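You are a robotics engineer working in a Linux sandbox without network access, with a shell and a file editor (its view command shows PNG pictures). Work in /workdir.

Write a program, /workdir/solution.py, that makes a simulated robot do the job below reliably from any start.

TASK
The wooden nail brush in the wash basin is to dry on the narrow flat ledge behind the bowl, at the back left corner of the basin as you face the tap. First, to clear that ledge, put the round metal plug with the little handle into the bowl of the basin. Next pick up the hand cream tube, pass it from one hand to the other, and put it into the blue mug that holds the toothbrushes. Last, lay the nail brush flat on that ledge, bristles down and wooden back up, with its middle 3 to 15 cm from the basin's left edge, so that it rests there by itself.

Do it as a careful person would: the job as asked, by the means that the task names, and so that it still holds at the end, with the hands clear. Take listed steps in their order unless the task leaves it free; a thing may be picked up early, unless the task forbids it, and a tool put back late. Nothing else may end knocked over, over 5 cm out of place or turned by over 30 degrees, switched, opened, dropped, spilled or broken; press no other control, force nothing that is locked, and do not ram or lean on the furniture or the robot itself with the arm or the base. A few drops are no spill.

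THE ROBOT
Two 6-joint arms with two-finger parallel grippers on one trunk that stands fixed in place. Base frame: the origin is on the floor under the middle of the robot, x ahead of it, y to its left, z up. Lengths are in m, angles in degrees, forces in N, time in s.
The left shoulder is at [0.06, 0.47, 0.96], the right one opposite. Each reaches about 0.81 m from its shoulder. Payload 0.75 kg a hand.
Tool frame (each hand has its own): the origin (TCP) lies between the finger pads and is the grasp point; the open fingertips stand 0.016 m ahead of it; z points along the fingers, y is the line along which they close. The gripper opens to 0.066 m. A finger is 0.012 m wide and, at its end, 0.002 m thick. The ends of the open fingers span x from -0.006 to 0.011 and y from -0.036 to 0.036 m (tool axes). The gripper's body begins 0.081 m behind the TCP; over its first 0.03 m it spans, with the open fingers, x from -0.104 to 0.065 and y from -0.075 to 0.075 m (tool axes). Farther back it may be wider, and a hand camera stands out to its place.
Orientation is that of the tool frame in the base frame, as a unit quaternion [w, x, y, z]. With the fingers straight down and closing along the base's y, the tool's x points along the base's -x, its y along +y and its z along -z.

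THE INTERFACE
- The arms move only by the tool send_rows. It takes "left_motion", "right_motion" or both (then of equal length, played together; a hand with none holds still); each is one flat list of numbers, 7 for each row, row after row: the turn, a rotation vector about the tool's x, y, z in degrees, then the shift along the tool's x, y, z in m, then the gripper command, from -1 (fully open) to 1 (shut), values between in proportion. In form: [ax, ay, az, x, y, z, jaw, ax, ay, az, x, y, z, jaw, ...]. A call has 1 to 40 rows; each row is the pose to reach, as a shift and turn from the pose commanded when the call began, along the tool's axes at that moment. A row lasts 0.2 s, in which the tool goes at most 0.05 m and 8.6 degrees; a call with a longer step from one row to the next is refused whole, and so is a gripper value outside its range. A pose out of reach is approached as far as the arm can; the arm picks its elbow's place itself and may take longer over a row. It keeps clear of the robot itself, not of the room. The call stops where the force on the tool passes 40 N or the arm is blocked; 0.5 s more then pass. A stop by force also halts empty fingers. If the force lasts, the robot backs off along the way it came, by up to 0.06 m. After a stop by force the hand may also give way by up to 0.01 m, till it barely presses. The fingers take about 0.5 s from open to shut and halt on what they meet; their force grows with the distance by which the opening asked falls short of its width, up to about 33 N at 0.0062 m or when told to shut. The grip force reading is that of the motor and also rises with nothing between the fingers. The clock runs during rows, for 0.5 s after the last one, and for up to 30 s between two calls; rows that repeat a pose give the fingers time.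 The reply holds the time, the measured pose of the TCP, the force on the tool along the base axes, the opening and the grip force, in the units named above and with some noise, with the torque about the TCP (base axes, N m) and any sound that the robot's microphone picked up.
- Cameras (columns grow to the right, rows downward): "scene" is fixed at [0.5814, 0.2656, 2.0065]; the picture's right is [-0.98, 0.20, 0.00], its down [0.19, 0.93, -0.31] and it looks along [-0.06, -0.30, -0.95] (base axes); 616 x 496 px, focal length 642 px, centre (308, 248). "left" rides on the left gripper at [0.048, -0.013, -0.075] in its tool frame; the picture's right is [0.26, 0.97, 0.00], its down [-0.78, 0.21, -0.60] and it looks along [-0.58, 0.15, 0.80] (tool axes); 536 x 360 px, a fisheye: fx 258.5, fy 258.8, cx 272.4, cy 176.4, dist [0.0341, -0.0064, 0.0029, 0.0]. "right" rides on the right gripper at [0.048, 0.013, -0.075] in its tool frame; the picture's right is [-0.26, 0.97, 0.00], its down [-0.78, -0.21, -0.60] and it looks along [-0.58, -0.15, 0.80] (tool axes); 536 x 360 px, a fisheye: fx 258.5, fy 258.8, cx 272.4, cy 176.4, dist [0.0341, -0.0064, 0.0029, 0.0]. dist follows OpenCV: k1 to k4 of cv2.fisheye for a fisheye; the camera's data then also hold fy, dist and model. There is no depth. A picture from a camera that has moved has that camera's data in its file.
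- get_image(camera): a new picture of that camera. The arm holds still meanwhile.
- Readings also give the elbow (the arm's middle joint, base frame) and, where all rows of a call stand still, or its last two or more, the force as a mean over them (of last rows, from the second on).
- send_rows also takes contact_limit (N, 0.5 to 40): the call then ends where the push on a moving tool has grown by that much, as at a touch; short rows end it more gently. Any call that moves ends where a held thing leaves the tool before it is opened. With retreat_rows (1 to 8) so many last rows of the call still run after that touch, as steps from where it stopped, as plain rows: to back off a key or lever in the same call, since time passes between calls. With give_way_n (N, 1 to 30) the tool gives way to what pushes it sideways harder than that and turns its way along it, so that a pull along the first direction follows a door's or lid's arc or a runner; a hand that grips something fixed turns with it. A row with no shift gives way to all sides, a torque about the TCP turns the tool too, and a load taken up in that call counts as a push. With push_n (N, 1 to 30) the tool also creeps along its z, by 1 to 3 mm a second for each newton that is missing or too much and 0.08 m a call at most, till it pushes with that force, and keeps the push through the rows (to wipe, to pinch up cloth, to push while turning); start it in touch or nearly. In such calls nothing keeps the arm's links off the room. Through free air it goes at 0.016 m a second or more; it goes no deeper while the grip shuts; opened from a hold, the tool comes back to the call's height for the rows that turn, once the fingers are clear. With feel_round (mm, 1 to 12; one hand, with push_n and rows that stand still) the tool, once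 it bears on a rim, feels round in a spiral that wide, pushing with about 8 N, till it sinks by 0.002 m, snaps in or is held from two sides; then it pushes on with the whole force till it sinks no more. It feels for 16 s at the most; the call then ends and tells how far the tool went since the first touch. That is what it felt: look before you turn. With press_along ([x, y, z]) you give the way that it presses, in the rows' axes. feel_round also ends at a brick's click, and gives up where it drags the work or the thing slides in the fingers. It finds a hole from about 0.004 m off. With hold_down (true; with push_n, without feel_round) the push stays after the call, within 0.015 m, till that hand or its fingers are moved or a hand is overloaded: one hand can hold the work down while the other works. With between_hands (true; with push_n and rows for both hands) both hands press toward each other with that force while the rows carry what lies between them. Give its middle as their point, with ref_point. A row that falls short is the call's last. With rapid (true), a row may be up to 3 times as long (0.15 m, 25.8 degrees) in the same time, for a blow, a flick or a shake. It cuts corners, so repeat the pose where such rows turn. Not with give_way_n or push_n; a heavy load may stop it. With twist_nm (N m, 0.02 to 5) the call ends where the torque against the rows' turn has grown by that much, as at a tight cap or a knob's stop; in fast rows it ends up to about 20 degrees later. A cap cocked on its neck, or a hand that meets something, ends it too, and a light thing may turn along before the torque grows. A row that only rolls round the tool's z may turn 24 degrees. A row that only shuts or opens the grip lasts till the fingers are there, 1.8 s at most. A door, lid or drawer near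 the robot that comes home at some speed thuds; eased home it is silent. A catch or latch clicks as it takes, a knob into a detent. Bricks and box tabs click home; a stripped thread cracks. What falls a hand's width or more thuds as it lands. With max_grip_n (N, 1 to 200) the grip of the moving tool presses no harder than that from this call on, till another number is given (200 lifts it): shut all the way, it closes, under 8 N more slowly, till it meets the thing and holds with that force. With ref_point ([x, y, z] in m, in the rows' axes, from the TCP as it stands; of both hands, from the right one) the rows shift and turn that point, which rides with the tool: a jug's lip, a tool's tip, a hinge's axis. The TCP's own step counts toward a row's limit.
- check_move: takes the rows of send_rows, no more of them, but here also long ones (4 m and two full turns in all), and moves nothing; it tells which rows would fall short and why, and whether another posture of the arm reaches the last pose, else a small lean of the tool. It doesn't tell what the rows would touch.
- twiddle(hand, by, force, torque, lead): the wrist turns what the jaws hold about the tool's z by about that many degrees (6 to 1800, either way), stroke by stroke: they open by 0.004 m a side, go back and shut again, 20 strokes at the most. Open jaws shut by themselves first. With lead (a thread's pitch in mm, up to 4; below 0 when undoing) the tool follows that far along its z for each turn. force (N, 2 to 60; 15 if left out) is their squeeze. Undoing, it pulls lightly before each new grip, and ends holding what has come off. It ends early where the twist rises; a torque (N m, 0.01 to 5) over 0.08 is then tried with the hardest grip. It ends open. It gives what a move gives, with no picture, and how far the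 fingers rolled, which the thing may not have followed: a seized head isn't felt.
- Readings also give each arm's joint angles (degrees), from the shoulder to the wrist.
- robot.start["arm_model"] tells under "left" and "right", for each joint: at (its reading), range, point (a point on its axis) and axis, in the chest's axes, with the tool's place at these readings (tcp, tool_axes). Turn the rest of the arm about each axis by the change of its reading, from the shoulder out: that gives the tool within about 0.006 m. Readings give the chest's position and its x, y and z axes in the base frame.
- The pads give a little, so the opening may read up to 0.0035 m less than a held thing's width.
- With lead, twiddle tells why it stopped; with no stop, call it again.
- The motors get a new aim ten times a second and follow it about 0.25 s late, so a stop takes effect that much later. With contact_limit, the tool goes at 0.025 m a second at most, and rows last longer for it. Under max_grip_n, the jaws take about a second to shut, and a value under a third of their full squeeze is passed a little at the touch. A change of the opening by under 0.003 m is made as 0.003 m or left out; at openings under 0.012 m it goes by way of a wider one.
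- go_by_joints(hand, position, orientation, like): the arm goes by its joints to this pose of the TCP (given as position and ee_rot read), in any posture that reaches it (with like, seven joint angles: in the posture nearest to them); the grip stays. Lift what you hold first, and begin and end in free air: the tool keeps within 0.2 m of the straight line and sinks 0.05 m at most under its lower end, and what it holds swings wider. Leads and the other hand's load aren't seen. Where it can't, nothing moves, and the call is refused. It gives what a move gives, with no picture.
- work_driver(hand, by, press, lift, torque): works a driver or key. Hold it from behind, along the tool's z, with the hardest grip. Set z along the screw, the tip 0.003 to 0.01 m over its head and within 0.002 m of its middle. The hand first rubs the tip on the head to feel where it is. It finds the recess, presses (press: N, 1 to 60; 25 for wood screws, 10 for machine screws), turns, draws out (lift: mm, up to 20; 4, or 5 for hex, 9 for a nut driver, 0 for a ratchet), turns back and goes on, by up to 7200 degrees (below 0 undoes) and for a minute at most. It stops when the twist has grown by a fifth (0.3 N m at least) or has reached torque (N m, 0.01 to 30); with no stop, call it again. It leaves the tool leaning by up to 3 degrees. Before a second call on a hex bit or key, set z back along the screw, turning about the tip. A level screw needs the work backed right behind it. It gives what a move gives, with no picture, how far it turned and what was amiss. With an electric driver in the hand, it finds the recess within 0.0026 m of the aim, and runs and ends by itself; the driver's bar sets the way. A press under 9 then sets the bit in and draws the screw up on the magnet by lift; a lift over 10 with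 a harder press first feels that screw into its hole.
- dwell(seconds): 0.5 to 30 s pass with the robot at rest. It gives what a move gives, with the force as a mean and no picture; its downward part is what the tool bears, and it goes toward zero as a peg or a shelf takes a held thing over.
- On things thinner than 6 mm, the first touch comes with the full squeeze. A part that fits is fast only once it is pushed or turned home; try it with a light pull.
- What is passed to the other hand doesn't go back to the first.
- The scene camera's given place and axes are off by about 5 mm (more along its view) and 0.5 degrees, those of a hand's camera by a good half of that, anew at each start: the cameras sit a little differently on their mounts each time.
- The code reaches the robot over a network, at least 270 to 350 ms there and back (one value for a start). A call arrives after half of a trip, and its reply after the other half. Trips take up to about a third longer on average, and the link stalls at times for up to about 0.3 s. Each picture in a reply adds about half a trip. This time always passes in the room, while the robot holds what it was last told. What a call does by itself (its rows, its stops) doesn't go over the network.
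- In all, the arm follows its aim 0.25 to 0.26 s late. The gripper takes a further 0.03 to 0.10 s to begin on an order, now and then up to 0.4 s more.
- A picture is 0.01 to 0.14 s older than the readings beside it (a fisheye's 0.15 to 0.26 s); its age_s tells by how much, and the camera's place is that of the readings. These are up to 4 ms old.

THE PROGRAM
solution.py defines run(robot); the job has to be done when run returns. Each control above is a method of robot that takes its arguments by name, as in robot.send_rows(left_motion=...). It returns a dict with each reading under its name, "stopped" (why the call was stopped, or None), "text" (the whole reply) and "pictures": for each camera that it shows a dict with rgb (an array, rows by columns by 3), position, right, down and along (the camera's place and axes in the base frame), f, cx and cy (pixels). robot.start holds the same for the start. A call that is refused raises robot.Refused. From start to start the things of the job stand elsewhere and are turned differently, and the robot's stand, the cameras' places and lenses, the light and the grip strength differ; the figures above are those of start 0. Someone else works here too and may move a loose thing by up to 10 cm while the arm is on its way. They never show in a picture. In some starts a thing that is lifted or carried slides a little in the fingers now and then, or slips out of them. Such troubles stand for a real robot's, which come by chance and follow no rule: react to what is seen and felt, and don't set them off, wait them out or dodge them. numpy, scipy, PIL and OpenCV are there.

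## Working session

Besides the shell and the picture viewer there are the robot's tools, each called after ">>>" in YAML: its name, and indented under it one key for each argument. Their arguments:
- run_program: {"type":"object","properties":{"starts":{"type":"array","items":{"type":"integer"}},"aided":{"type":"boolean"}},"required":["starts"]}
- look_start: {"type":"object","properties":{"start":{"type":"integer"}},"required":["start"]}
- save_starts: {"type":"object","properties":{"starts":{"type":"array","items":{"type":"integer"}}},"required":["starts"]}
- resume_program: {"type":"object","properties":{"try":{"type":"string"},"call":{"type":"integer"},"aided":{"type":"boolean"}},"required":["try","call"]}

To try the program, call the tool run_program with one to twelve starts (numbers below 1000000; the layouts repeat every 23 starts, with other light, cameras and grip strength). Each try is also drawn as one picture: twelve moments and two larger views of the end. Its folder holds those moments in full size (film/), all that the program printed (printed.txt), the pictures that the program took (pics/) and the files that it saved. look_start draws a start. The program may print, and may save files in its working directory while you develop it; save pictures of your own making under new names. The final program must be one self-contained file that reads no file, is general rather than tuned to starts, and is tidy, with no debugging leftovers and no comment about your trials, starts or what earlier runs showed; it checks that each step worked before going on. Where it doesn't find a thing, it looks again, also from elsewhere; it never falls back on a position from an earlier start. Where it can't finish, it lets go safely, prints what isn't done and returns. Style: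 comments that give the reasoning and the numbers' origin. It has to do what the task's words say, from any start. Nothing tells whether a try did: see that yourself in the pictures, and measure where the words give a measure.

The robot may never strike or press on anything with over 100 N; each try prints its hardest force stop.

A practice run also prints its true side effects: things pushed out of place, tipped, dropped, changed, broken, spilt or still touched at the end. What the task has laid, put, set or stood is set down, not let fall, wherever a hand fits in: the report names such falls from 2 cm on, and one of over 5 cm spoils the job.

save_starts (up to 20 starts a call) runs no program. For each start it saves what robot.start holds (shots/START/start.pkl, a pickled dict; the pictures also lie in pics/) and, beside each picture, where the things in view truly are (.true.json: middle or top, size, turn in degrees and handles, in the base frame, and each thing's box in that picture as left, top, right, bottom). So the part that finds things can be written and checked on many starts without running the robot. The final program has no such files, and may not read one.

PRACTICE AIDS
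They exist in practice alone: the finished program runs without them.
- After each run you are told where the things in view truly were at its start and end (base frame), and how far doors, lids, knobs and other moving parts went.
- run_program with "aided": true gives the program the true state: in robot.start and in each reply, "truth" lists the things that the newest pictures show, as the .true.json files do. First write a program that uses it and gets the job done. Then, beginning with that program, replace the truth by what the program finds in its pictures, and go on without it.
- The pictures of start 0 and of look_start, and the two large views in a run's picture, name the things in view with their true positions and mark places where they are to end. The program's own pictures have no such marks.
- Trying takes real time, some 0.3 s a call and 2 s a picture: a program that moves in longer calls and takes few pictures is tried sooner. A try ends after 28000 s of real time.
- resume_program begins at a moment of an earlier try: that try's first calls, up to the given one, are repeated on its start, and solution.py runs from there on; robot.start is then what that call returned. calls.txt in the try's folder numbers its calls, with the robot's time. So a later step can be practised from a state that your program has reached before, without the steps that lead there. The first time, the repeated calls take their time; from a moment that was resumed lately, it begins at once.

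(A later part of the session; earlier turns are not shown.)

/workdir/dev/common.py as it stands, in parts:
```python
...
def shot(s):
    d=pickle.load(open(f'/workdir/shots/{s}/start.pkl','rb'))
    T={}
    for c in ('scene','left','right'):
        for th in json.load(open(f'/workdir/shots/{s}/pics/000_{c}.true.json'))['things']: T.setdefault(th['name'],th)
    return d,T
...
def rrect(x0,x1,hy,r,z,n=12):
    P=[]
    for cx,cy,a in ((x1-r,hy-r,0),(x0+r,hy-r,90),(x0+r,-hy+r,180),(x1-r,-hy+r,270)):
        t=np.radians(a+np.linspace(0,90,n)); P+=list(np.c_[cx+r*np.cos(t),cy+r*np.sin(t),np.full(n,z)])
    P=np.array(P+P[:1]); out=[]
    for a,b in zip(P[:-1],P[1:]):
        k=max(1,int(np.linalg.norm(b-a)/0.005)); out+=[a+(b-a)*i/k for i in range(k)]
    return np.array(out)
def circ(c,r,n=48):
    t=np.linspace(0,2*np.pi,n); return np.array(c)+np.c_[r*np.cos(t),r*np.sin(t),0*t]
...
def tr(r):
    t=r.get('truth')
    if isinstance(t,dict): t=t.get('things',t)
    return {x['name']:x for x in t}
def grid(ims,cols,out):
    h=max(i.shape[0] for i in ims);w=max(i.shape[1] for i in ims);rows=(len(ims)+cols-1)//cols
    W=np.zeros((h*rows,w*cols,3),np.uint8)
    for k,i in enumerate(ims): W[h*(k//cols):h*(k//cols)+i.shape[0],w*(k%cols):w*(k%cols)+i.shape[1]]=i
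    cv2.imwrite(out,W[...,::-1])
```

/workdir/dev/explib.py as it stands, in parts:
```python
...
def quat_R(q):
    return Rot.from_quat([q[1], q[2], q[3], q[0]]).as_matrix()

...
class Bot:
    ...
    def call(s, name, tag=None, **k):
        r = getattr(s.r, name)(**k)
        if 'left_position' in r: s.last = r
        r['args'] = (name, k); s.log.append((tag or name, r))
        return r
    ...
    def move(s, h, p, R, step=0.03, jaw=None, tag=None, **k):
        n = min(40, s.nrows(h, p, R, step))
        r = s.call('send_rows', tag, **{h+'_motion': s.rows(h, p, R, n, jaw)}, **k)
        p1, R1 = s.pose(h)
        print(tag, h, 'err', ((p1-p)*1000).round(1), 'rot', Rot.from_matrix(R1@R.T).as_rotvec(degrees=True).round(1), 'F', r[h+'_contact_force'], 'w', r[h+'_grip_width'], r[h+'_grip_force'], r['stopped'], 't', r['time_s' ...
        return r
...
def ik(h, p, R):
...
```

>>> run_program:
  starts: [7,1,11]

```text
start 7: the program ran to its end; ended at 117 s after 55 calls; force stops 0; side effects: none; picture: runs/005_start7/film.png
truly, at the start (base frame, m): plug middle [0.663, 0.189, 0.824], turned 98.0 degrees; wash basin top [0.467, -0.057, 0.706], turned -90.0 degrees; cream tube middle [0.687, 0.121, 0.874], turned 16.0 degrees; toothbrush mug middle [0.686, -0.272, 0.865], turned -90.0 degrees; nail brush middle [0.46, 0.03, 0.723], turned -90.0 degrees; basin ledge top [0.682, 0.153, 0.812], turned -90.0 degrees; basin tap middle [0.663, -0.057, 0.925], turned to -0.0 degrees (shut 0.0, open 28.0)
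truly, at the end (base frame, m): plug middle [0.663, 0.189, 0.824], turned 98.0 degrees; wash basin top [0.467, -0.057, 0.706], turned -90.0 degrees; cream tube middle [0.687, 0.121, 0.874], turned 16.0 degrees; toothbrush mug middle [0.686, -0.272, 0.865], turned -90.0 degrees; nail brush middle [0.46, 0.03, 0.723], turned -90.0 degrees; basin ledge top [0.682, 0.153, 0.812], turned -90.0 degrees; toothbrush middle [0.68, -0.286, 0.899], turned -90.0 degrees; toothbrush middle [0.692, -0.286, 0.9], turned -90.0 degrees; basin tap middle [0.663, -0.057, 0.925], turned to -0.0 degrees (shut 0.0, open 28.0); sea breeze hand soap pump middle [0.682, 0.031, 0.974], slid to -0.0 (shut 0.0, open 0.012); hand towel loop middle [0.703, 0.326, 1.033], turned -90.0 degrees; soap dispenser middle [0.688, 0.031, 0.879], turned -90.0 degrees; extractor fan switch middle [0.729, 0.403, 1.14], turned to -0.0 degrees (shut 0.0, open 7.0)
truly, parts that move: basin tap turns from 0 (shut) to 28 (open) degrees: -0 at the start, -0 to -0 on the way, -0 at the end; sea breeze hand soap pump slides from 0 (shut) to 12 (open) mm: -0 at the start, -0 to -0 on the way, -0 at the end; extractor fan switch turns from 0 (shut) to 7 (open) degrees: -0 at the start, -0 to -0 on the way, -0 at the end
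goj right [  9. -13. 123.  71.  65.  79.] [  9. -12. 123.  70.  66.  78.] [ 1.9  1.6 -9.2] 2.4 None
None left err [-2.2  5.2 -3.6] rot [1.3 0.7 0.1] F [-12.5, 6.1, -4.8] w 0.066 0.0 None t 6.8
None left err [-0.7  1.4  7.6] rot [-0.9 -1.5 -0.2] F [11.1, -4.7, 3.7] w 0.066 0.1 None t 110.8
None right err [ 2.  -0.5  1.3] rot [ 0.3 -0.4  0. ] F [-0.9, -1.2, 2.3] w 0.066 0.1 None t 112.9
[ 21.3   2.7 112.7  96.6  27.2  72. ]
[ 0.56397528 -0.33984289  1.04654461]
goj right [ 21.   3. 113.  90. -18.  90.] [ 21.   3. 113.  89. -18.  91.] [-0.3  2.5 -2.2] 114.8 None
None right err [ 0.1 -5.1 -7.8] rot [-0.5  1.3 -0.3] F [-11.7, -8.8, 0.0] w 0.066 0.0 None t 116.2
[ 34.7   7.5 110.7  77.2 -34.5 116. ]

start 1: the program ran to its end; ended at 116 s after 55 calls; force stops 0; side effects: none; picture: runs/005_start1/film.png
truly, at the start (base frame, m): plug middle [0.66, 0.287, 0.824], turned 96.0 degrees; wash basin top [0.467, 0.043, 0.706], turned -90.0 degrees; cream tube middle [0.717, 0.212, 0.874], turned 136.0 degrees; toothbrush mug middle [0.686, -0.172, 0.865], turned -90.0 degrees; nail brush middle [0.46, 0.13, 0.723], turned -90.0 degrees; basin ledge top [0.682, 0.253, 0.812], turned -90.0 degrees; sea breeze hand soap pump middle [0.682, 0.131, 0.974], slid to -0.0 (shut 0.0, open 0.012); basin tap middle [0.663, 0.043, 0.925], turned to -0.0 degrees (shut 0.0, open 28.0); soap dispenser middle [0.688, 0.131, 0.879], turned -90.0 degrees
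truly, at the end (base frame, m): plug middle [0.66, 0.287, 0.824], turned 96.0 degrees; wash basin top [0.467, 0.043, 0.706], turned -90.0 degrees; cream tube middle [0.717, 0.212, 0.874], turned 136.0 degrees; toothbrush mug middle [0.686, -0.172, 0.865], turned -90.0 degrees; nail brush middle [0.46, 0.13, 0.723], turned -90.0 degrees; basin ledge top [0.682, 0.253, 0.812], turned -90.0 degrees; toothbrush middle [0.68, -0.186, 0.899], turned -90.0 degrees; toothbrush middle [0.692, -0.186, 0.9], turned -90.0 degrees; hand towel loop middle [0.703, 0.426, 1.033], turned -90.0 degrees; basin tap middle [0.663, 0.043, 0.925], turned to -0.0 degrees (shut 0.0, open 28.0); sea breeze hand soap pump middle [0.682, 0.131, 0.974], slid to -0.0 (shut 0.0, open 0.012); extractor fan switch middle [0.729, 0.503, 1.14], turned to -0.0 degrees (shut 0.0, open 7.0); soap dispenser middle [0.688, 0.131, 0.879], turned -90.0 degrees; basin light switch middle [0.729, 0.574, 1.14], turned to 7.0 degrees (shut 0.0, open 7.0)
truly, parts that move: sea breeze hand soap pump slides from 0 (shut) to 12 (open) mm: -0 at the start, -0 to -0 on the way, -0 at the end; basin tap turns from 0 (shut) to 28 (open) degrees: -0 at the start, -0 to -0 on the way, -0 at the end; extractor fan switch turns from 0 (shut) to 7 (open) degrees: -0 at the start, -0 to -0 on the way, -0 at the end; basin light switch turns from 0 (shut) to 7 (open) degrees: 7 at the start, 7 to 7 on the way, 7 at the end
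goj right [  9. -13. 123.  71.  65.  79.] [  9. -12. 123.  70.  66.  78.] [ 1.9  1.3 -9.5] 2.4 None
None left err [-3.6 -2.4  6.3] rot [-0.5 -0.1 -0.4] F [1.7, -0.4, 6.6] w 0.0659 0.1 None t 5.1
None left err [ 1.1 -1.8  5.8] rot [-0.7 -1.4  0.2] F [10.8, -5.2, 2.6] w 0.0659 0.0 None t 109.5
None right err [ 1.3 -1.1  2.4] rot [ 0.2  0.1 -0. ] F [2.6, 0.6, 6.8] w 0.0659 0.2 None t 111.6
[ 21.2   2.4 112.6  95.2  27.1  73.8]
[ 0.56411034 -0.34075811  1.05002463]
goj right [ 21.   2. 113.  90. -18.  90.] [ 21.   3. 113.  90. -17.  89.] [-1.2  2.4 -4.5] 113.5 None
None right err [-2.4 -5.4 -5.3] rot [-0.4  0.7 -0.6] F [-10.7, -8.7, -1.1] w 0.0659 0.0 None t 114.9
[ 35.    7.1 111.   77.  -35.4 116.4]

start 11: the program ran to its end; ended at 122 s after 55 calls; force stops 0; side effects: none; picture: runs/005_start11/film.png
truly, at the start (base frame, m): plug middle [0.669, 0.384, 0.824], turned 67.0 degrees; wash basin top [0.467, 0.143, 0.706], turned -90.0 degrees; cream tube middle [0.719, 0.307, 0.874], turned 89.0 degrees; toothbrush mug middle [0.686, -0.072, 0.865], turned -90.0 degrees; nail brush middle [0.46, 0.23, 0.723], turned -90.0 degrees; basin ledge top [0.682, 0.353, 0.812], turned -90.0 degrees
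truly, at the end (base frame, m): plug middle [0.669, 0.384, 0.824], turned 67.0 degrees; wash basin top [0.467, 0.143, 0.706], turned -90.0 degrees; cream tube middle [0.719, 0.307, 0.874], turned 89.0 degrees; toothbrush mug middle [0.686, -0.072, 0.865], turned -90.0 degrees; nail brush middle [0.46, 0.23, 0.723], turned -90.0 degrees; basin ledge top [0.682, 0.353, 0.812], turned -90.0 degrees; toothbrush middle [0.68, -0.086, 0.899], turned -90.0 degrees; toothbrush middle [0.692, -0.086, 0.9], turned -90.0 degrees; sea breeze hand soap pump middle [0.682, 0.231, 0.974], slid to -0.0 (shut 0.0, open 0.012); hand towel loop middle [0.703, 0.526, 1.033], turned -90.0 degrees; basin tap middle [0.663, 0.143, 0.925], turned to -0.0 degrees (shut 0.0, open 28.0); soap dispenser middle [0.688, 0.231, 0.879], turned -90.0 degrees
truly, parts that move: sea breeze hand soap pump slides from 0 (shut) to 12 (open) mm: -0 at the start, -0 to -0 on the way, -0 at the end; basin tap turns from 0 (shut) to 28 (open) degrees: -0 at the start, -0 to -0 on the way, -0 at the end
goj right [  9. -13. 123.  71.  65.  79.] [  9. -13. 123.  70.  65.  78.] [-0.3 -1.6 -1.3] 2.3 None
None left err [-2.6  3.8 -8.5] rot [1.7 0.8 0.2] F [-11.9, 6.3, -2.3] w 0.066 0.0 None t 7.5
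None left err [-0.9 -1.5  7.7] rot [-0.7 -1.2 -0.2] F [12.5, -4.1, 3.2] w 0.066 0.0 None t 115.9
None right err [1.1 0.3 3. ] rot [ 0.2 -0.4  0.3] F [1.4, -1.6, 5.7] w 0.066 0.0 None t 118.0
[ 21.4   2.5 112.5  95.7  27.2  72.9]
[ 0.56413897 -0.33881     1.04989773]
goj right [ 21.   3. 112.  90. -18.  90.] [ 22.   3. 113.  88. -18.  92.] [-0.2  2.  -2.3] 119.9 None
None right err [-2.9 -4.7 -7.3] rot [-0.8  1.1 -0.1] F [-10.5, -8.4, 0.7] w 0.066 0.0 None t 121.5
[ 34.9   7.1 111.2  76.9 -34.7 116. ]
```

```bash
cd /workdir/dev; cat > t4.py <<'EOF'
from common import *
from explib import *
import sys
def near(h,p,R,a):
    s=ik(h,p,R); return min(s,key=lambda x:np.abs(x-a).max())
def jr(r,h):
    q=r[h+'_joint angles']; s=-1 if h=='left' else 1
    return np.array([s*q[0],q[1],q[3],s*q[4],q[5],s*q[6]])
np.set_printoptions(linewidth=200,suppress=True,precision=2)
W=np.full((1200,1500,3),255,np.uint8)
for ri,run in enumerate(['005_start7','005_start1','005_start11']):
  L=pickle.load(open(f'/workdir/runs/{run}/log.pkl','rb'))
  for h in('left','right'):
    r=L[0][1]; pc=np.array(r[h+'_position']);Rc=quat_R(r[h+'_ee_rot'])
    E=[];D=[];prev=jr(r,h); FK=[]
    for tag,r in L[1:]:
        n,k=r['args']
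        if n=='go_by_joints' and k['hand']==h: pc=np.array(k['position']);Rc=quat_R(k['orientation'])
        elif n=='send_rows' and h+'_motion' in k:
            row=k[h+'_motion'][-7:]; pc=pc+Rc@row[3:6]; Rc=Rc@Rot.from_rotvec(row[:3],degrees=True).as_matrix()
        if h+'_position' not in r: continue
        q=jr(r,h); qc=near(h,pc,Rc,q); E.append(qc-q); D.append(q-prev); prev=q
        FK.append(near(h,np.array(r[h+'_position']),quat_R(r[h+'_ee_rot']),q)-q)
    E=np.array(E);D=np.array(D)
    print(run,h,'ik-read',np.mean(FK,0),np.std(FK,0))
    for j in range(6):
        pos=E[2:50][D[2:50,j]>0.5,j];neg=E[2:50][D[2:50,j]<-0.5,j]
        print('   j',j,'pos %.2f±%.2f neg %.2f±%.2f'%(pos.mean(),pos.std(),neg.mean(),neg.std()), 'small',np.abs(E[2:50][np.abs(D[2:50,j])<0.15,j]).max(initial=0).round(2))
    if ri==0 and h=='left': print(np.c_[D,E][2:16])
EOF
python3 t4.py
```

```text
005_start7 left ik-read [-0.   -0.11  0.1  -0.02 -0.02 -0.04] [0.04 0.05 0.06 0.13 0.08 0.14]
   j 0 pos 0.51±0.13 neg 0.07±0.15 small 0.78
   j 1 pos 0.06±0.19 neg -1.79±0.28 small 2.1
   j 2 pos 0.28±0.20 neg -0.86±0.27 small 0.47
   j 3 pos -1.28±0.38 neg -1.68±0.41 small 1.87
   j 4 pos 0.28±0.22 neg -0.24±0.26 small 0.71
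   j 5 pos 0.97±0.42 neg 0.46±0.42 small 1.21
[[  3.3    0.2    5.8    6.    -5.5  -10.3    0.48  -0.65   0.36  -1.96  -0.32   1.18]
 [ -2.9    6.6  -12.9    0.6    6.8   -0.7    0.13  -0.2   -0.33  -1.7   -0.16   1.05]
 [ -1.7    0.1    0.1    2.    -3.4   -3.4    0.08  -0.58   0.35  -1.66  -0.59   0.79]
 [ -1.     0.     0.8    1.1   -0.4   -1.6    0.28  -1.35   0.33  -1.92  -0.42   1.01]
 [ 12.    -6.7    7.4  -31.8    1.5   45.1    0.67  -1.57   0.1   -2.12   0.72   1.2 ]
 [ -5.9    3.3   -3.2   25.3    1.9  -34.3    0.12   0.02  -0.76  -1.31   0.21   0.33]
 [ -4.9    0.     0.5    3.8   -2.8   -6.8    0.08  -1.19   0.17  -1.35  -0.01   0.51]
 [ -0.5   -1.7    1.4   -0.1    0.4    0.3    0.37  -1.92   0.42  -1.87  -0.26   1.28]
 [  1.4    0.1   -6.5  -17.5    1.    24.1    0.44   0.14  -1.01  -1.64   0.48   0.91]
 [ -0.4    9.2   -8.2    3.5    9.5    0.6    0.26  -0.06  -0.77  -1.48   0.31   0.94]
 [  0.    -1.5    2.4    0.7   -3.2   -3.2    0.42  -1.99   0.18  -1.14  -0.07   0.13]
 [  0.    -0.1    0.2    0.2   -0.1   -0.2    0.42  -1.89  -0.02  -1.34   0.03   0.33]
 [ -0.7   -2.9    2.6    1.7   -2.1   -3.6    0.18  -1.83   0.2   -1.24  -0.16   0.51]
 [  8.8   -7.1    5.3   -5.2    3.3    8.5    0.35  -1.71   0.22  -0.81   0.22   0.06]]
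005_start7 right ik-read [-0.03 -0.09  0.07 -0.05  0.02  0.09] [0.04 0.05 0.06 0.12 0.07 0.11]
   j 0 pos 0.19±0.12 neg -0.18±0.12 small 0.18
   j 1 pos -0.11±0.14 neg -1.86±0.27 small 1.87
   j 2 pos 0.21±0.19 neg -0.99±0.21 small 1.09
   j 3 pos 0.53±0.22 neg 0.10±0.19 small 0.61
   j 4 pos 0.29±0.15 neg -0.26±0.18 small 0.36
   j 5 pos 0.28±0.27 neg -0.13±0.26 small 0.41
005_start1 left ik-read [ 0.01 -0.12  0.11 -0.02 -0.04 -0.02] [0.05 0.05 0.07 0.13 0.09 0.14]
   j 0 pos -0.06±0.17 neg -0.36±0.11 small 0.51
   j 1 pos 0.46±0.11 neg -1.58±0.47 small 1.71
   j 2 pos 0.47±0.27 neg -0.49±0.18 small 0.44
   j 3 pos 0.94±0.36 neg 0.59±0.41 small 1.36
   j 4 pos 0.08±0.18 neg -0.35±0.24 small 0.67
   j 5 pos -0.38±0.46 neg -0.72±0.32 small 1.27
005_start1 right ik-read [-0.03 -0.08  0.07 -0.06  0.05  0.08] [0.04 0.05 0.06 0.08 0.08 0.08]
   j 0 pos 0.16±0.09 neg -0.28±0.12 small 0.23
   j 1 pos -0.08±0.14 neg -1.90±0.24 small 1.9
   j 2 pos 0.18±0.17 neg -0.93±0.19 small 0.52
   j 3 pos 0.45±0.23 neg 0.01±0.16 small 0.44
   j 4 pos 0.40±0.21 neg -0.18±0.15 small 0.17
   j 5 pos 0.31±0.16 neg -0.03±0.32 small 0.57
005_start11 left ik-read [ 0.01 -0.11  0.1  -0.02 -0.02 -0.02] [0.04 0.04 0.05 0.1  0.08 0.11]
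   j 0 pos 0.61±0.12 neg 0.18±0.15 small 0.8
   j 1 pos -0.12±0.09 neg -2.31±0.36 small 2.57
   j 2 pos 0.21±0.20 neg -0.78±0.21 small 0.89
   j 3 pos -1.39±0.35 neg -2.02±0.35 small 2.05
   j 4 pos 0.21±0.27 neg -0.33±0.25 small 0.64
   j 5 pos 1.18±0.47 neg 0.56±0.47 small 1.37
005_start11 right ik-read [-0.04 -0.09  0.07 -0.07  0.02  0.1 ] [0.04 0.05 0.05 0.09 0.07 0.08]
   j 0 pos 0.13±0.12 neg -0.28±0.10 small 0.24
   j 1 pos -0.09±0.14 neg -1.92±0.45 small 2.09
   j 2 pos 0.17±0.21 neg -0.79±0.16 small 0.22
   j 3 pos 0.38±0.19 neg 0.12±0.18 small 0.91
   j 4 pos 0.37±0.18 neg -0.17±0.17 small 0.21
   j 5 pos 0.26±0.21 neg -0.09±0.26 small 0.69
```

```bash
cd /workdir/dev
cat > t5.py <<'EOF'
from common import *
from explib import quat_R
# mean finger darkness after aligning tips
acc={}
for h in('left','right'):
    ims=[]
    for s in range(40):
        d,T=shot(s); g=cv2.cvtColor(d['pictures'][h]['rgb'],cv2.COLOR_RGB2GRAY).astype(np.float32)
        ims.append(np.log(g+8))
    acc[h]=ims
L=pickle.load(open('/workdir/runs/004_start7/log.pkl','rb'))
P=[(t,r['pictures'][c]) for t,r in L for c in r['pictures'] if c!='scene' and t!='start']
def z(p,x,y,w,hh,s):
    return cv2.resize((255*(p['rgb'][y:y+hh,x:x+w]/255.)**0.7).astype(np.uint8),None,fx=s,fy=s,interpolation=cv2.INTER_CUBIC)
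ims=[z(P[1][1],225,20,133,100,4),z(P[2][1],230,40,133,100,4),z(P[3][1],235,65,133,100,4),z(P[4][1],220,60,133,100,4),z(P[11][1],220,45,133,100,4),z(P[11][1],200,205,133,100,4),z(P[10][1],210,50,133,100,4),z(P[23][1],215,70,133,100,4),z(P[23][1],230,180,133,100,4)]
grid(ims,3,'/tmp/a.png')
print([t for t,_ in P])
EOF
python3 t5.py
```

```text
['plug0.16', 'plug0.07', 'plug0.03', 'plug0.0', 'plugheld', 'plugheld', 'plugheld', 'plugheld', 'plugdown', 'tube0.15', 'tube0.08', 'tube0.04', 'tube0.0', 'tubeheld', 'tubeheld', 'tubeheld', 'tubeheld', 'take0.12', 'take0.06', 'take0.03', 'take0.0', 'both', 'rheld', 'rheld', 'rheld']
```

View /tmp/a.png

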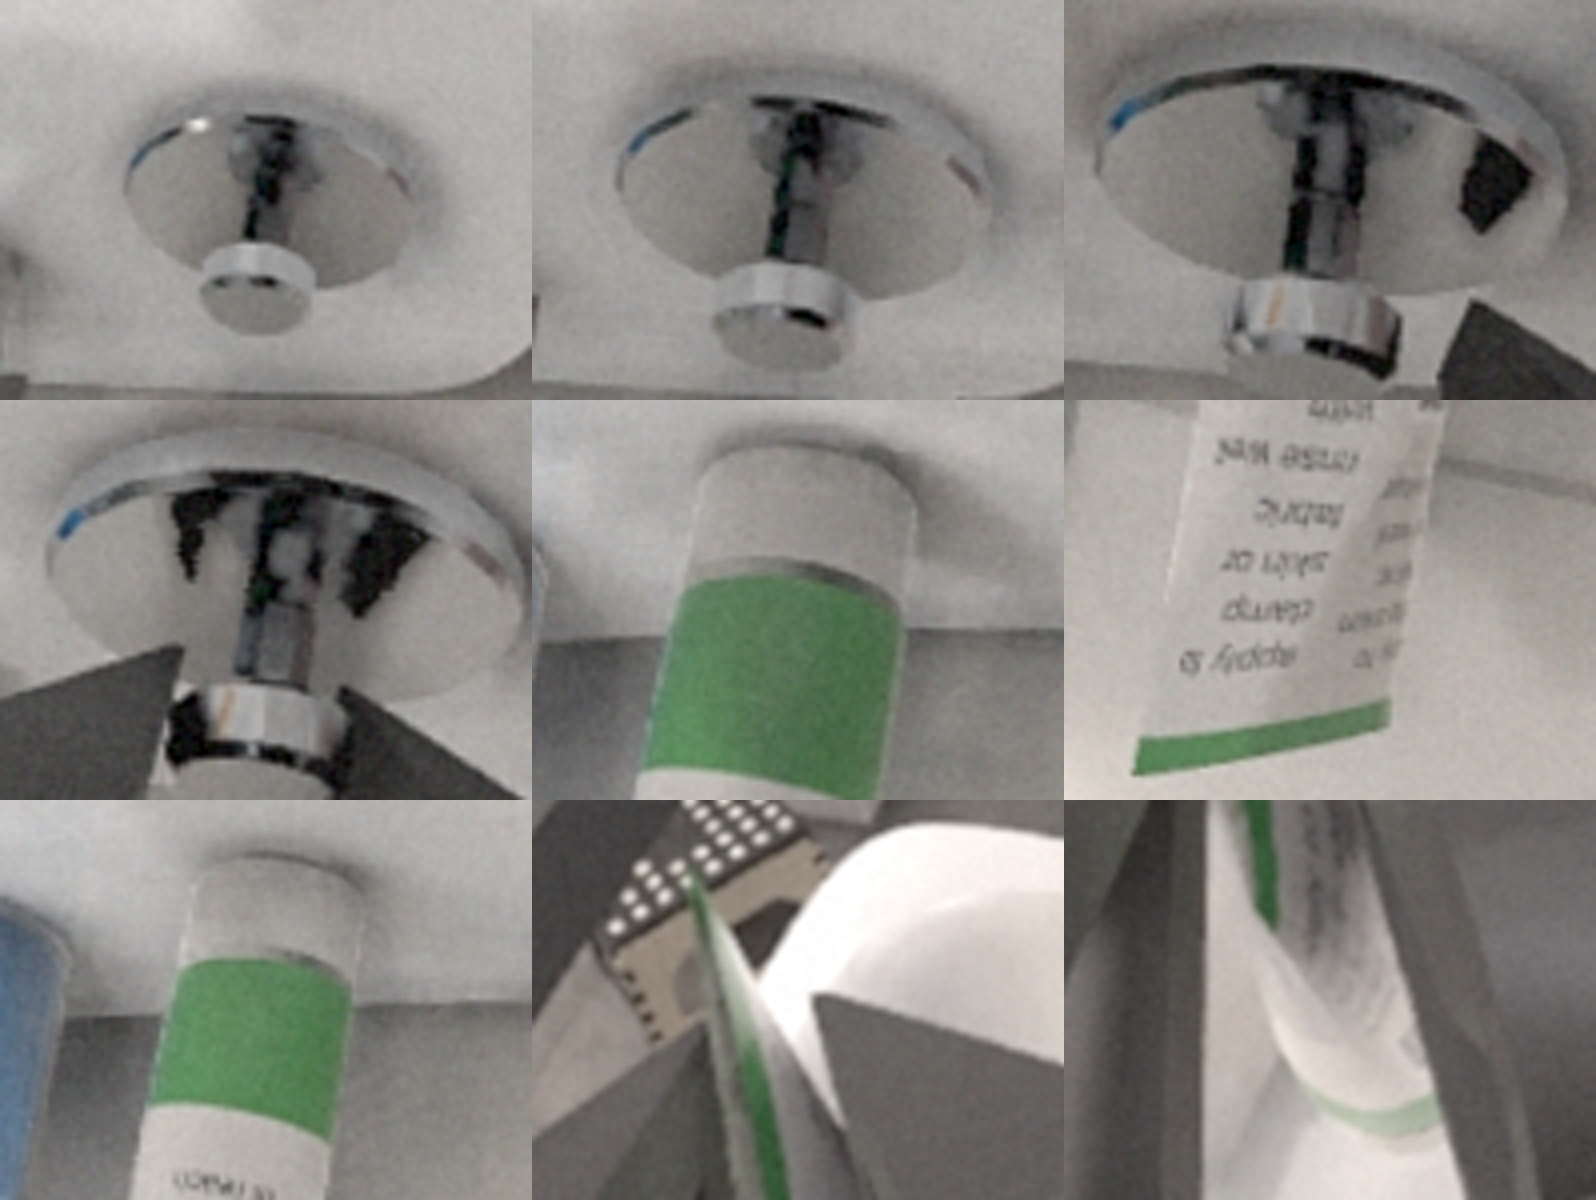

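```bash
cd /workdir/dev; cat > p0_head.py <<'EOF'
import itertools
from functools import cached_property

import cv2
import numpy as np
from scipy.spatial import cKDTree
from scipy.spatial.transform import Rotation

UP = np.array([0.0, 0.0, 1.0])


# ---------------------------------------------------------------- geometry

def turn(vector):
    """Rotation matrices for rotation vectors in degrees."""
    return Rotation.from_rotvec(np.array(vector, float), degrees=True).as_matrix()


def turn_of(matrix):
    return Rotation.from_matrix(matrix).as_rotvec(degrees=True)


def about_y(angle):
    c, s = np.cos(np.radians(angle)), np.sin(np.radians(angle))
    return np.array([[c, 0, s], [0, 1, 0], [-s, 0, c]])


def about_z(angle):
    c, s = np.cos(np.radians(angle)), np.sin(np.radians(angle))
    return np.array([[c, -s, 0], [s, c, 0], [0, 0, 1]])


def unit(vector):
    return vector / (np.linalg.norm(vector, axis=-1, keepdims=True) + 1e-12)


def angle_between(a, b):
    return np.degrees(np.arccos(np.clip(unit(a) @ unit(b), -1, 1)))


def heading_of(vector):
    return np.degrees(np.arctan2(vector[1], vector[0]))


def wrap(angle, period=360):
    return (angle + period / 2) % period - period / 2


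class Pose:
    """A place p and axes R (columns); poses chain with @."""

    def __init__(self, p, R=np.eye(3)):
        self.p, self.R = np.array(p, float), np.array(R, float)

    def __matmul__(self, other):
        return Pose(self.p + self.R @ other.p, self.R @ other.R)

    def __add__(self, shift):
        return Pose(self.p + shift, self.R)

    def __call__(self, points):
        return np.asarray(points, float) @ self.R.T + self.p

    def inverse(self):
        return Pose(-self.R.T @ self.p, self.R.T)

    def back(self, distance):
        """The same pose, drawn back along its own z."""
        return self + -distance * self.R[:, 2]


def search(score, start, spread, rounds=18, crowd=150):
    """Maximise score (rows of numbers -> values) by drawing ever closer round the best fifth."""
    random = np.random.default_rng(0)
    mean, cover = np.array(start, float), np.diag(np.square(np.array(spread, float)))
    best, best_value = mean, score(mean[None])[0]
    floor = cover * 1e-6
    for _ in range(rounds):
        rows = mean + random.standard_normal((crowd, len(mean))) @ np.linalg.cholesky(cover + floor).T
        values = score(rows)
        order = np.argsort(-values)[:crowd // 5]
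        if values[order[0]] > best_value:
            best, best_value = rows[order[0]], values[order[0]]
        weights = np.log(len(order) + 1) - np.log(np.arange(1, len(order) + 1))
        weights /= weights.sum()
        steps = rows[order] - mean
        cover = 0.3 * cover + 0.7 * (steps.T * weights) @ steps
        mean = mean + weights @ steps
    return best, best_value
EOF
cat > p1_view.py <<'EOF'


# ---------------------------------------------------------------- pictures

# A hull round one finger: tool x, distance outward from its pad, tool z. Traced in hand pictures.
FINGER_HULL = np.array([[0.0, 0.0, 0.016], [0.011, 0.0, 0.016], [0.011, 0.003, 0.016], [0.0, 0.003, 0.016],
                        [0.021, 0.030, -0.034], [0.022, 0.036, -0.045], [0.022, 0.0, -0.045],
                        [-0.006, 0.036, -0.045], [-0.030, 0.0, -0.068], [-0.030, 0.040, -0.068],
                        [0.022, 0.040, -0.068], [0.022, 0.0, -0.068]])

# The outline of the two open fingertips as the left camera sees them (tool frame; the right
# camera sees the mirror image): along the top edge, across the tip, back along the pad.
TIP_OUTLINES = np.array(TIPS)


class View:
    """One picture, with the camera that took it."""

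    def __init__(self, picture):
        self.rgb = np.ascontiguousarray(picture["rgb"])
        axes = np.column_stack([picture["right"], picture["down"], picture["along"]])
        self.camera = Pose(picture["position"], Rotation.from_matrix(axes).as_matrix())
        self.focal = np.array([picture["f"], picture.get("fy", picture["f"])])
        self.centre = np.array([picture["cx"], picture["cy"]])
        self.fisheye = np.array(picture["dist"]) if picture.get("model") == "fisheye" else None
        self.open_view = np.ones(self.rgb.shape[:2], np.float32)
        self.tool = None
        self.blurred = {}

    def bend(self, angle):
        square = angle * angle
        k = self.fisheye
        return angle * (1 + square * (k[0] + square * (k[1] + square * (k[2] + square * k[3]))))

    def project(self, points):
        x, y, z = np.moveaxis((points - self.camera.p) @ self.camera.R, -1, 0).astype(np.float32)
        if self.fisheye is None:
            scale = 1 / np.maximum(z, 1e-3)
        else:
            radius = np.hypot(x, y) + 1e-9
            scale = self.bend(np.arctan2(radius, z)) / radius
        return np.stack([x * scale, y * scale], -1) * self.focal + self.centre

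    def rays(self, pixels):
        flat = (np.asarray(pixels, float) - self.centre) / self.focal
        if self.fisheye is not None:
            bent = np.linalg.norm(flat, axis=-1, keepdims=True) + 1e-9
            angle = bent
            for _ in range(8):
                angle = angle * bent / self.bend(angle)
            flat = flat * np.tan(np.minimum(angle, 1.5)) / bent
        return unit(np.concatenate([flat, np.ones_like(flat[..., :1])], -1)) @ self.camera.R.T

    def on_level(self, pixels, z):
        rays = self.rays(pixels)
        return self.camera.p + rays * ((z - self.camera.p[2]) / rays[..., 2:])

    def read(self, layer, pixels):
        """The values of a picture-sized layer at pixels (rows, points, 2); 0 outside."""
        return cv2.remap(layer, pixels.astype(np.float32), None, cv2.INTER_LINEAR)

    def layer(self, name, blur):
        if (name, blur) not in self.blurred:
            self.blurred[name, blur] = cv2.GaussianBlur(getattr(self, name), (0, 0), blur)
        return self.blurred[name, blur]

    @cached_property
    def light(self):
        """Log brightness, so that a contrast is the same number in any light."""
        return np.log(self.rgb.mean(2, dtype=np.float32) + 12)

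    def hide_fingers(self, opening):
        """Mask out the hand's own fingers and the black corners of the fisheye."""
        hidden = np.zeros(self.rgb.shape[:2], np.uint8)
        for side in (-1, 1):
            hull = (FINGER_HULL + [0, opening / 2, 0]) * [1, side, 1]
            pixels = self.project(self.tool(hull)).round().astype(np.int32)
            cv2.fillConvexPoly(hidden, cv2.convexHull(pixels), 1)
        rows, columns = np.indices(hidden.shape)
        hidden[np.hypot(columns - self.centre[0], rows - self.centre[1]) > 278] = 1
        self.open_view = 1 - cv2.dilate(hidden, np.ones((5, 5), np.uint8)).astype(np.float32)

    def mount_shift(self, side):
        """Where the hand camera truly sits (a shift in tool axes), from the open fingertips.

        Also gives the share of their outline that stood out, from 0 to 1."""
        along = np.linspace(0.08, 0.92, 8)[:, None, None, None]
        outline = TIP_OUTLINES * [1, side, 1]
        points = self.tool(outline[:, :-1] + along * np.diff(outline, axis=1)).reshape(-1, 3)
        ahead = self.tool(outline[:, :-1] + (along + 0.02) * np.diff(outline, axis=1)).reshape(-1, 3)
        outward = unit(self.project(ahead) - self.project(points))[:, ::-1] * [1, -1] * side
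        outward *= np.tile(np.repeat([1, -1], 3), 8)[:, None]
        shift = np.zeros(3)
        for reach, spread in ((4.0, 0.003), (1.5, 0.001)):
            light = self.layer("light", reach / 2)

            def contrast(shifts):
                pixels = self.project(points - (shifts @ self.tool.R.T)[:, None])
                step = self.read(light, pixels + reach * outward) - self.read(light, pixels - reach * outward)
                return np.tanh(step / 0.7).mean(1)

            shift, value = search(contrast, shift, [spread] * 3, rounds=12)
        return shift, value

    def room_turn(self, room, doubt=3.0):
        """The turn that takes the camera's axes as read to its true ones.

        The arm's readings are degrees off, but tile joints and the edges of the basin run along
        the room's axes: the plane through the camera and such a line holds one of those axes."""
        grey = cv2.GaussianBlur(self.light, (0, 0), 0.9)
        grey = np.clip((grey - np.percentile(grey, 99)) * 170 + 250, 0, 255).astype(np.uint8)
        lines = cv2.createLineSegmentDetector(cv2.LSD_REFINE_ADV, 0.8, 0.6, 1.0).detect(grey)[0]
        if lines is None:
            return np.eye(3)
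        ends = lines.reshape(-1, 2, 2)
        length = np.linalg.norm(ends[:, 1] - ends[:, 0], axis=1)
        run = ends[:, :1] + np.linspace(0, 1, 7)[None, :, None] * (ends[:, 1:] - ends[:, :1])
        keep = (length > 12) & (self.read(self.open_view, run).mean(1) > 0.8)
        rays, length = self.rays(ends[keep]), length[keep]
        normals = unit(np.cross(rays[:, 0], rays[:, 1]))
        # A line's direction is good to about a pixel over its length.
        slack = np.hypot(0.008, 0.7 / length)

        def agreement(turns, widen):
            miss = np.abs(normals @ (turn(-turns) @ room)).min(-1)
            fit = np.exp(-0.5 * miss ** 2 / (slack ** 2 + widen ** 2))
            return fit @ np.minimum(length / 30, 2) - 0.5 * (turns ** 2).sum(1) / doubt ** 2

        best = search(lambda turns: agreement(turns, 0.015), np.zeros(3), [doubt] * 3, 8, 400)[0]
        return turn(search(lambda turns: agreement(turns, 0.0), best, [0.7] * 3, 10)[0])
EOF
cat > t6.py <<'EOF'
from common import *
from explib import quat_R
import time
np.set_printoptions(linewidth=200,suppress=True,precision=4)
exec(open('p0_head.py').read()); TIPS=np.zeros((2,4,3)); exec(open('p1_view.py').read())
V=[]
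for s in range(40):
    d,T=shot(s)
    for h,side in(('left',1),('right',-1)):
        v=View(d['pictures'][h]); v.tool=Pose(d[h+'_position'],quat_R(d[h+'_ee_rot'])); V.append((v,side))
v=V[0][0]
px=np.array([[(140,104),(195,96),(193,121),(160,182)],[(405,168),(359,138),(351,156),(363,220)]],float)
cam=v.tool.inverse()@v.camera
r=v.rays(px)@v.tool.R
Y=np.array([[-0.046,-0.034,-0.033,-0.033],[0.046,0.035,0.033,0.033]])
TIP_OUTLINES=cam.p+r*((Y-cam.p[1])/r[...,1])[...,None]
print(TIP_OUTLINES)
from scipy.optimize import minimize
for it in range(3):
    S=[v.mount_shift(side) for v,side in V]
    sh=np.array([s*[1,side,1] for (s,_),(v,side) in zip(S,V)]); val=np.array([x for _,x in S])
    ok=val>0.35
    print('mean',sh[ok].mean(0),'L',sh[::2][ok[::2]].mean(0),'R',sh[1::2][ok[1::2]].mean(0),'sd',sh[ok].std(0),np.sort(val)[::8].round(2))
    m=sh[ok].mean(0); TIP_OUTLINES=TIP_OUTLINES-m; sh=sh-m
    base=TIP_OUTLINES.copy()
    def tot(x):
        O=base.copy(); O[...,[0,2]]+=x.reshape(2,4,2)*1e-3; t=0
        along=np.linspace(0.08,0.92,8)[:,None,None,None]
        for k in np.nonzero(val>0.6)[0][::2]:
            v,side=V[k]; o=(O-sh[k])*[1,side,1]
            p=v.project(v.tool(o[:,:-1]+along*np.diff(o,axis=1)).reshape(-1,3)); a=v.project(v.tool(o[:,:-1]+(along+.02)*np.diff(o,axis=1)).reshape(-1,3))
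            n=unit(a-p)[:,::-1]*[1,-1]*side*np.tile(np.repeat([1,-1],3),8)[:,None]; l=v.layer('light',.75)
            t+=np.tanh((v.read(l,(p+1.5*n)[None])-v.read(l,(p-1.5*n)[None]))/.7).mean()
        return -t+0.002*x@x
    x=minimize(tot,np.zeros(16),method='Powell',options=dict(xtol=.02,maxiter=3)).x
    TIP_OUTLINES=base.copy(); TIP_OUTLINES[...,[0,2]]+=x.reshape(2,4,2)*1e-3
print(TIP_OUTLINES.round(4).tolist())
EOF
python3 t6.py
```

```text
[[[ 0.0138 -0.046  -0.0037]
  [ 0.0098 -0.034   0.021 ]
  [ 0.     -0.033   0.0185]
  [-0.0016 -0.033  -0.0192]]

 [[ 0.0133  0.046  -0.0035]
  [ 0.0099  0.035   0.0191]
  [ 0.0029  0.033   0.0146]
  [-0.004   0.033  -0.0155]]]
mean [ 0.0023  0.0008 -0.0007] L [ 0.0029  0.0008 -0.0009] R [ 0.0017  0.0007 -0.0004] sd [0.0024 0.002  0.0029] [0.32 0.45 0.52 0.58 0.62 0.75 0.79 0.81 0.83 0.84]
mean [0.0001 0.     0.    ] L [ 0.0007  0.0001 -0.0002] R [-0.0006 -0.      0.0002] sd [0.0024 0.002  0.0028] [0.37 0.48 0.58 0.63 0.67 0.82 0.85 0.87 0.89 0.9 ]
mean [-0. -0. -0.] L [ 0.0006  0.     -0.0003] R [-0.0006 -0.0001  0.0002] sd [0.0024 0.002  0.0028] [0.37 0.48 0.58 0.63 0.67 0.82 0.85 0.87 0.89 0.9 ]
[[[0.0118, -0.0468, -0.0037], [0.0068, -0.0348, 0.0219], [-0.002, -0.0338, 0.018], [-0.0046, -0.0338, -0.018]], [[0.0118, 0.0452, -0.0016], [0.0079, 0.0342, 0.019], [-0.0002, 0.0322, 0.0151], [-0.0065, 0.0322, -0.0138]]]
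```

```bash
cd /workdir/dev; python3 - <<'EOF'
s=open('p1_view.py').read()
s=s.replace("TIP_OUTLINES = np.array(TIPS)","""TIP_OUTLINES = np.array([
    [[0.0118, -0.0468, -0.0037], [0.0068, -0.0348, 0.0219], [-0.0020, -0.0338, 0.0180], [-0.0046, -0.0338, -0.0180]],
    [[0.0118, 0.0452, -0.0016], [0.0079, 0.0342, 0.0190], [-0.0002, 0.0322, 0.0151], [-0.0065, 0.0322, -0.0138]]])""")
open('p1_view.py','w').write(s)
EOF
cat > lv.py <<'EOF'
from common import *
from explib import quat_R
import time,glob
np.set_printoptions(linewidth=200,suppress=True,precision=4)
for f in sorted(glob.glob('/workdir/dev/p[0-2]_*.py')): exec(open(f).read())
def logviews(run,fix=True):
    L=pickle.load(open(f'/workdir/runs/{run}/log.pkl','rb')); out=[]; T={}; last=None
    for tag,r in L:
        if 'left_position' in r: last=r
        if r.get('truth'): T=dict(T,**tr(r))
        for c,p in r['pictures'].items():
            v=View(p); v.tag=tag; v.cam=c; v.T=T; v.last=last; v.pic=p
            if c!='scene':
                v.tool=Pose(last[c+'_position'],quat_R(last[c+'_ee_rot'])); v.w=last[c+'_grip_width']
            out.append(v)
    for c,side in(('left',1),('right',-1)):
        S=[v.mount_shift(side) for v in [v for v in out if v.cam==c and v.w>0.065][:4]]
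        sh=max(S,key=lambda s:s[1])[0]
        for v in out:
            if v.cam==c:
                v.camera=v.camera+v.tool.R@sh; v.hide_fingers(v.w); v.read_tool=v.tool
                if fix:
                    D=v.room_turn(np.eye(3)); v.D=D
                    v.camera=Pose(v.tool.p+D@(v.camera.p-v.tool.p),D@v.camera.R); v.tool=Pose(v.tool.p,D@v.tool.R)
    return out
def dr(img,v,P,col,s=1):
    uv=(v.project(np.array(P,float))+0.5)*s-0.5
    for a,b in zip(uv[:-1],uv[1:]):
        if np.linalg.norm(a-b)<100*s and np.abs(a).max()<1e4: cv2.line(img,tuple((a*16).astype(int)),tuple((b*16).astype(int)),col,1,cv2.LINE_AA,4)
def canvas(v,s=1):
    im=cv2.resize((255*(v.rgb/255.)**0.8).astype(np.uint8),None,fx=s,fy=s,interpolation=cv2.INTER_CUBIC)
    m=cv2.resize(v.open_view,None,fx=s,fy=s,interpolation=cv2.INTER_NEAREST)
    cv2.drawContours(im,cv2.findContours((m>.5).astype(np.uint8),cv2.RETR_LIST,cv2.CHAIN_APPROX_NONE)[0],-1,(255,255,0),1)
    cv2.putText(im,str(getattr(v,'tag','')),(3,14),0,0.5,(255,255,0))
    return im
EOF
cat > t7.py <<'EOF'
from lv import *
ims=[]
for run in('003_start0','004_start7'):
  for v in logviews(run):
    if v.cam=='scene': continue
    print(run[:3],v.cam,v.tag,turn_of(v.D).round(1),np.array(v.last[v.cam+'_joint angles']).round(), v.T['cream tube']['tilt'])
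    T=v.T; by=-0.057; im=canvas(v)
    dr(im,v,rrect(.288,.742,.299,.05,.812)+[0,by,0],(255,0,0))
    pl=np.array(T['plug']['centre']); dr(im,v,circ(pl-[0,0,.008],.024),(255,0,0))
    t=np.array(T['cream tube']['centre']); a=np.radians(T['cream tube']['yaw']); u=np.array([np.cos(a),np.sin(a),0])
    dr(im,v,circ(t-[0,0,.0625],.015),(255,0,0)); dr(im,v,t+[0,0,.0625]+np.outer([-.022,0,.022],u),(255,0,0))
    dr(im,v,circ([.686,by-.215,.917],.039),(255,0,0)); dr(im,v,rrect(.442,.478,.0475,.012,.74)+[0,by+.087,0],(255,0,0))
    ims.append(im)
grid([ims[i] for i in (2,3,10,12,17,20,26,29,33,35,39,40)],3,'/tmp/a.png')
EOF
time python3 t7.py
```

```text
003 right start [ 2.5  2.1 -3.6] [ 60.  10.   0.  68.   0. 102.  60.] 0
003 left start [-2.3  0.8  3.7] [-46.   3.   0.  81.  -0.  98. -46.] 0
003 left img_left [-2.1  2.9  2.9] [ 23.  10.   0. 106.   4.  19.  -6.] 0
003 right img_right [ 2.6 -0.  -3.3] [ 60.  10.   0.  68.  -0. 102.  60.] 0
003 left img_left [-2.6 -0.4 -0.6] [23. 24.  0. 96.  7. 14. -8.] 0
003 left img_left [1.3 3.  3.7] [23. 34.  0. 87.  5. 14. -6.] 0
003 left img_left [-2.  -1.3  3.1] [23. 40.  0. 80.  4. 15. -6.] 0
003 left img_left [-2.1  4.3  1. ] [ 39.  -1.   0. 113.  64.  29. -79.] 0
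003 right img_right [ 3.2  2.5 -3.6] [ 31.  -7.   0. 118.  70.  36. -87.] 0
003 right img_right [ 2.8  2.8 -4.1] [ 31.  -7.   0. 119.  70.  36. -88.] 0
003 right img_right [ 5.3  0.6 -1.5] [ 24.   6.   0. 111. -68.  12.  75.] 0
003 right img_right [ 3.4  0.3 -3.9] [ 21.  28.   0.  64. -12.  45.  16.] 0
003 left img_left [-4.5 -1.4 -1.5] [ 67.  22.   0.  96. 139. -48. -99.] 0
003 left img_left [-4.2  1.4  0.2] [  61.   35.    0.   89.  138.  -41. -100.] 0
004 right start [ 0.5 -1.3 -3.4] [ 60.  20.   0.  48.   0. 113.  60.] 0
004 left start [ 0.1 -0.9 -2.1] [-46.   3.   0.  81.   0.  98. -45.] 0
004 left plug0.16 [ 0.9 -1.1 -0.5] [ 28.  20.   0.  92. -10.  29.  14.] 0
004 left plug0.07 [ 0.9 -5.6 -1.8] [ 27.  35.   0.  81. -10.  24.  15.] 0
004 left plug0.03 [ 1.1 -3.5 -1.3] [ 26.  43.   0.  73. -10.  25.  14.] 0
004 left plug0.0 [ 0.5 -0.6 -0.2] [26. 49.  0. 66. -9. 26. 12.] 0
004 left plugheld [ 0.2 -2.2 -2.4] [26. 49.  0. 66. -9. 26. 12.] 0
004 left plugheld [ 1.6 -0.9 -0.3] [26. 49.  0. 64. -8. 29. 12.] 0
004 left plugheld [-0.5 -1.4 -1.8] [ 55.  53.   0.  56. -25.  34.  36.] 0
004 left plugheld [-0.3  0.3 -1.1] [ 55.  67.   0.  50. -29.  27.  42.] 0
004 left plugdown [-0.3 -1.7 -1.4] [ 55.  46.   0.  62. -20.  38.  32.] 0
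004 left tube0.15 [ 1.9 -1.5 -0.2] [ 23.  25.   0.  98.  56.  14. -65.] 0
004 left tube0.08 [ 0.8 -2.3 -4.2] [ 25.  39.   0.  79.  38.  16. -46.] 0
004 left tube0.04 [ 0.8 -1.8 -2.6] [ 26.  47.   0.  68.  30.  18. -37.] 0
004 left tube0.0 [ 2.  -1.  -0.7] [ 27.  57.   0.  53.  23.  23. -29.] 0
004 left tubeheld [ 1.6 -1.5 -0.4] [ 27.  57.   0.  53.  23.  23. -29.] 1
004 left tubeheld [ 1.9 -2.8 -1.6] [ 27.  56.   0.  53.  21.  26. -26.] 1
004 left tubeheld [ 1.3 -1.6 -0.8] [ 33.  23.   0. 103.  48.   5. -51.] 8
004 left tubeheld [ 0.3 -2.7  0.2] [ 38.  38.   0.  72.  54.  59. -93.] 6
004 right take0.12 [-2.6  1.5 -1.9] [ 24.  62.   0.  13.  68. 106. 101.] 6
004 right take0.06 [-2.3  0.8 -2.2] [30. 57.  0. 24. 66. 99. 95.] 6
004 right take0.03 [-2.5  1.2 -1.9] [32. 55.  0. 30. 65. 95. 92.] 6
004 right take0.0 [-2.8 -6.2 -1.8] [35. 54.  0. 36. 65. 91. 90.] 6
004 right both [-2.6 -0.5  8.9] [35. 54.  0. 36. 65. 91. 90.] 5
004 right rheld [-2.4  1.1 -1.9] [35. 54.  0. 36. 65. 91. 90.] 5
004 right rheld [-2.4  0.9 -2.2] [35. 54.  0. 36. 65. 91. 90.] 5
004 left rheld [ 0.8 -1.5 -0.1] [ 26.  31.   0.  71.  51.  76. -91.] 5
real	0m3.365s
user	0m3.245s
sys	0m0.222s
```

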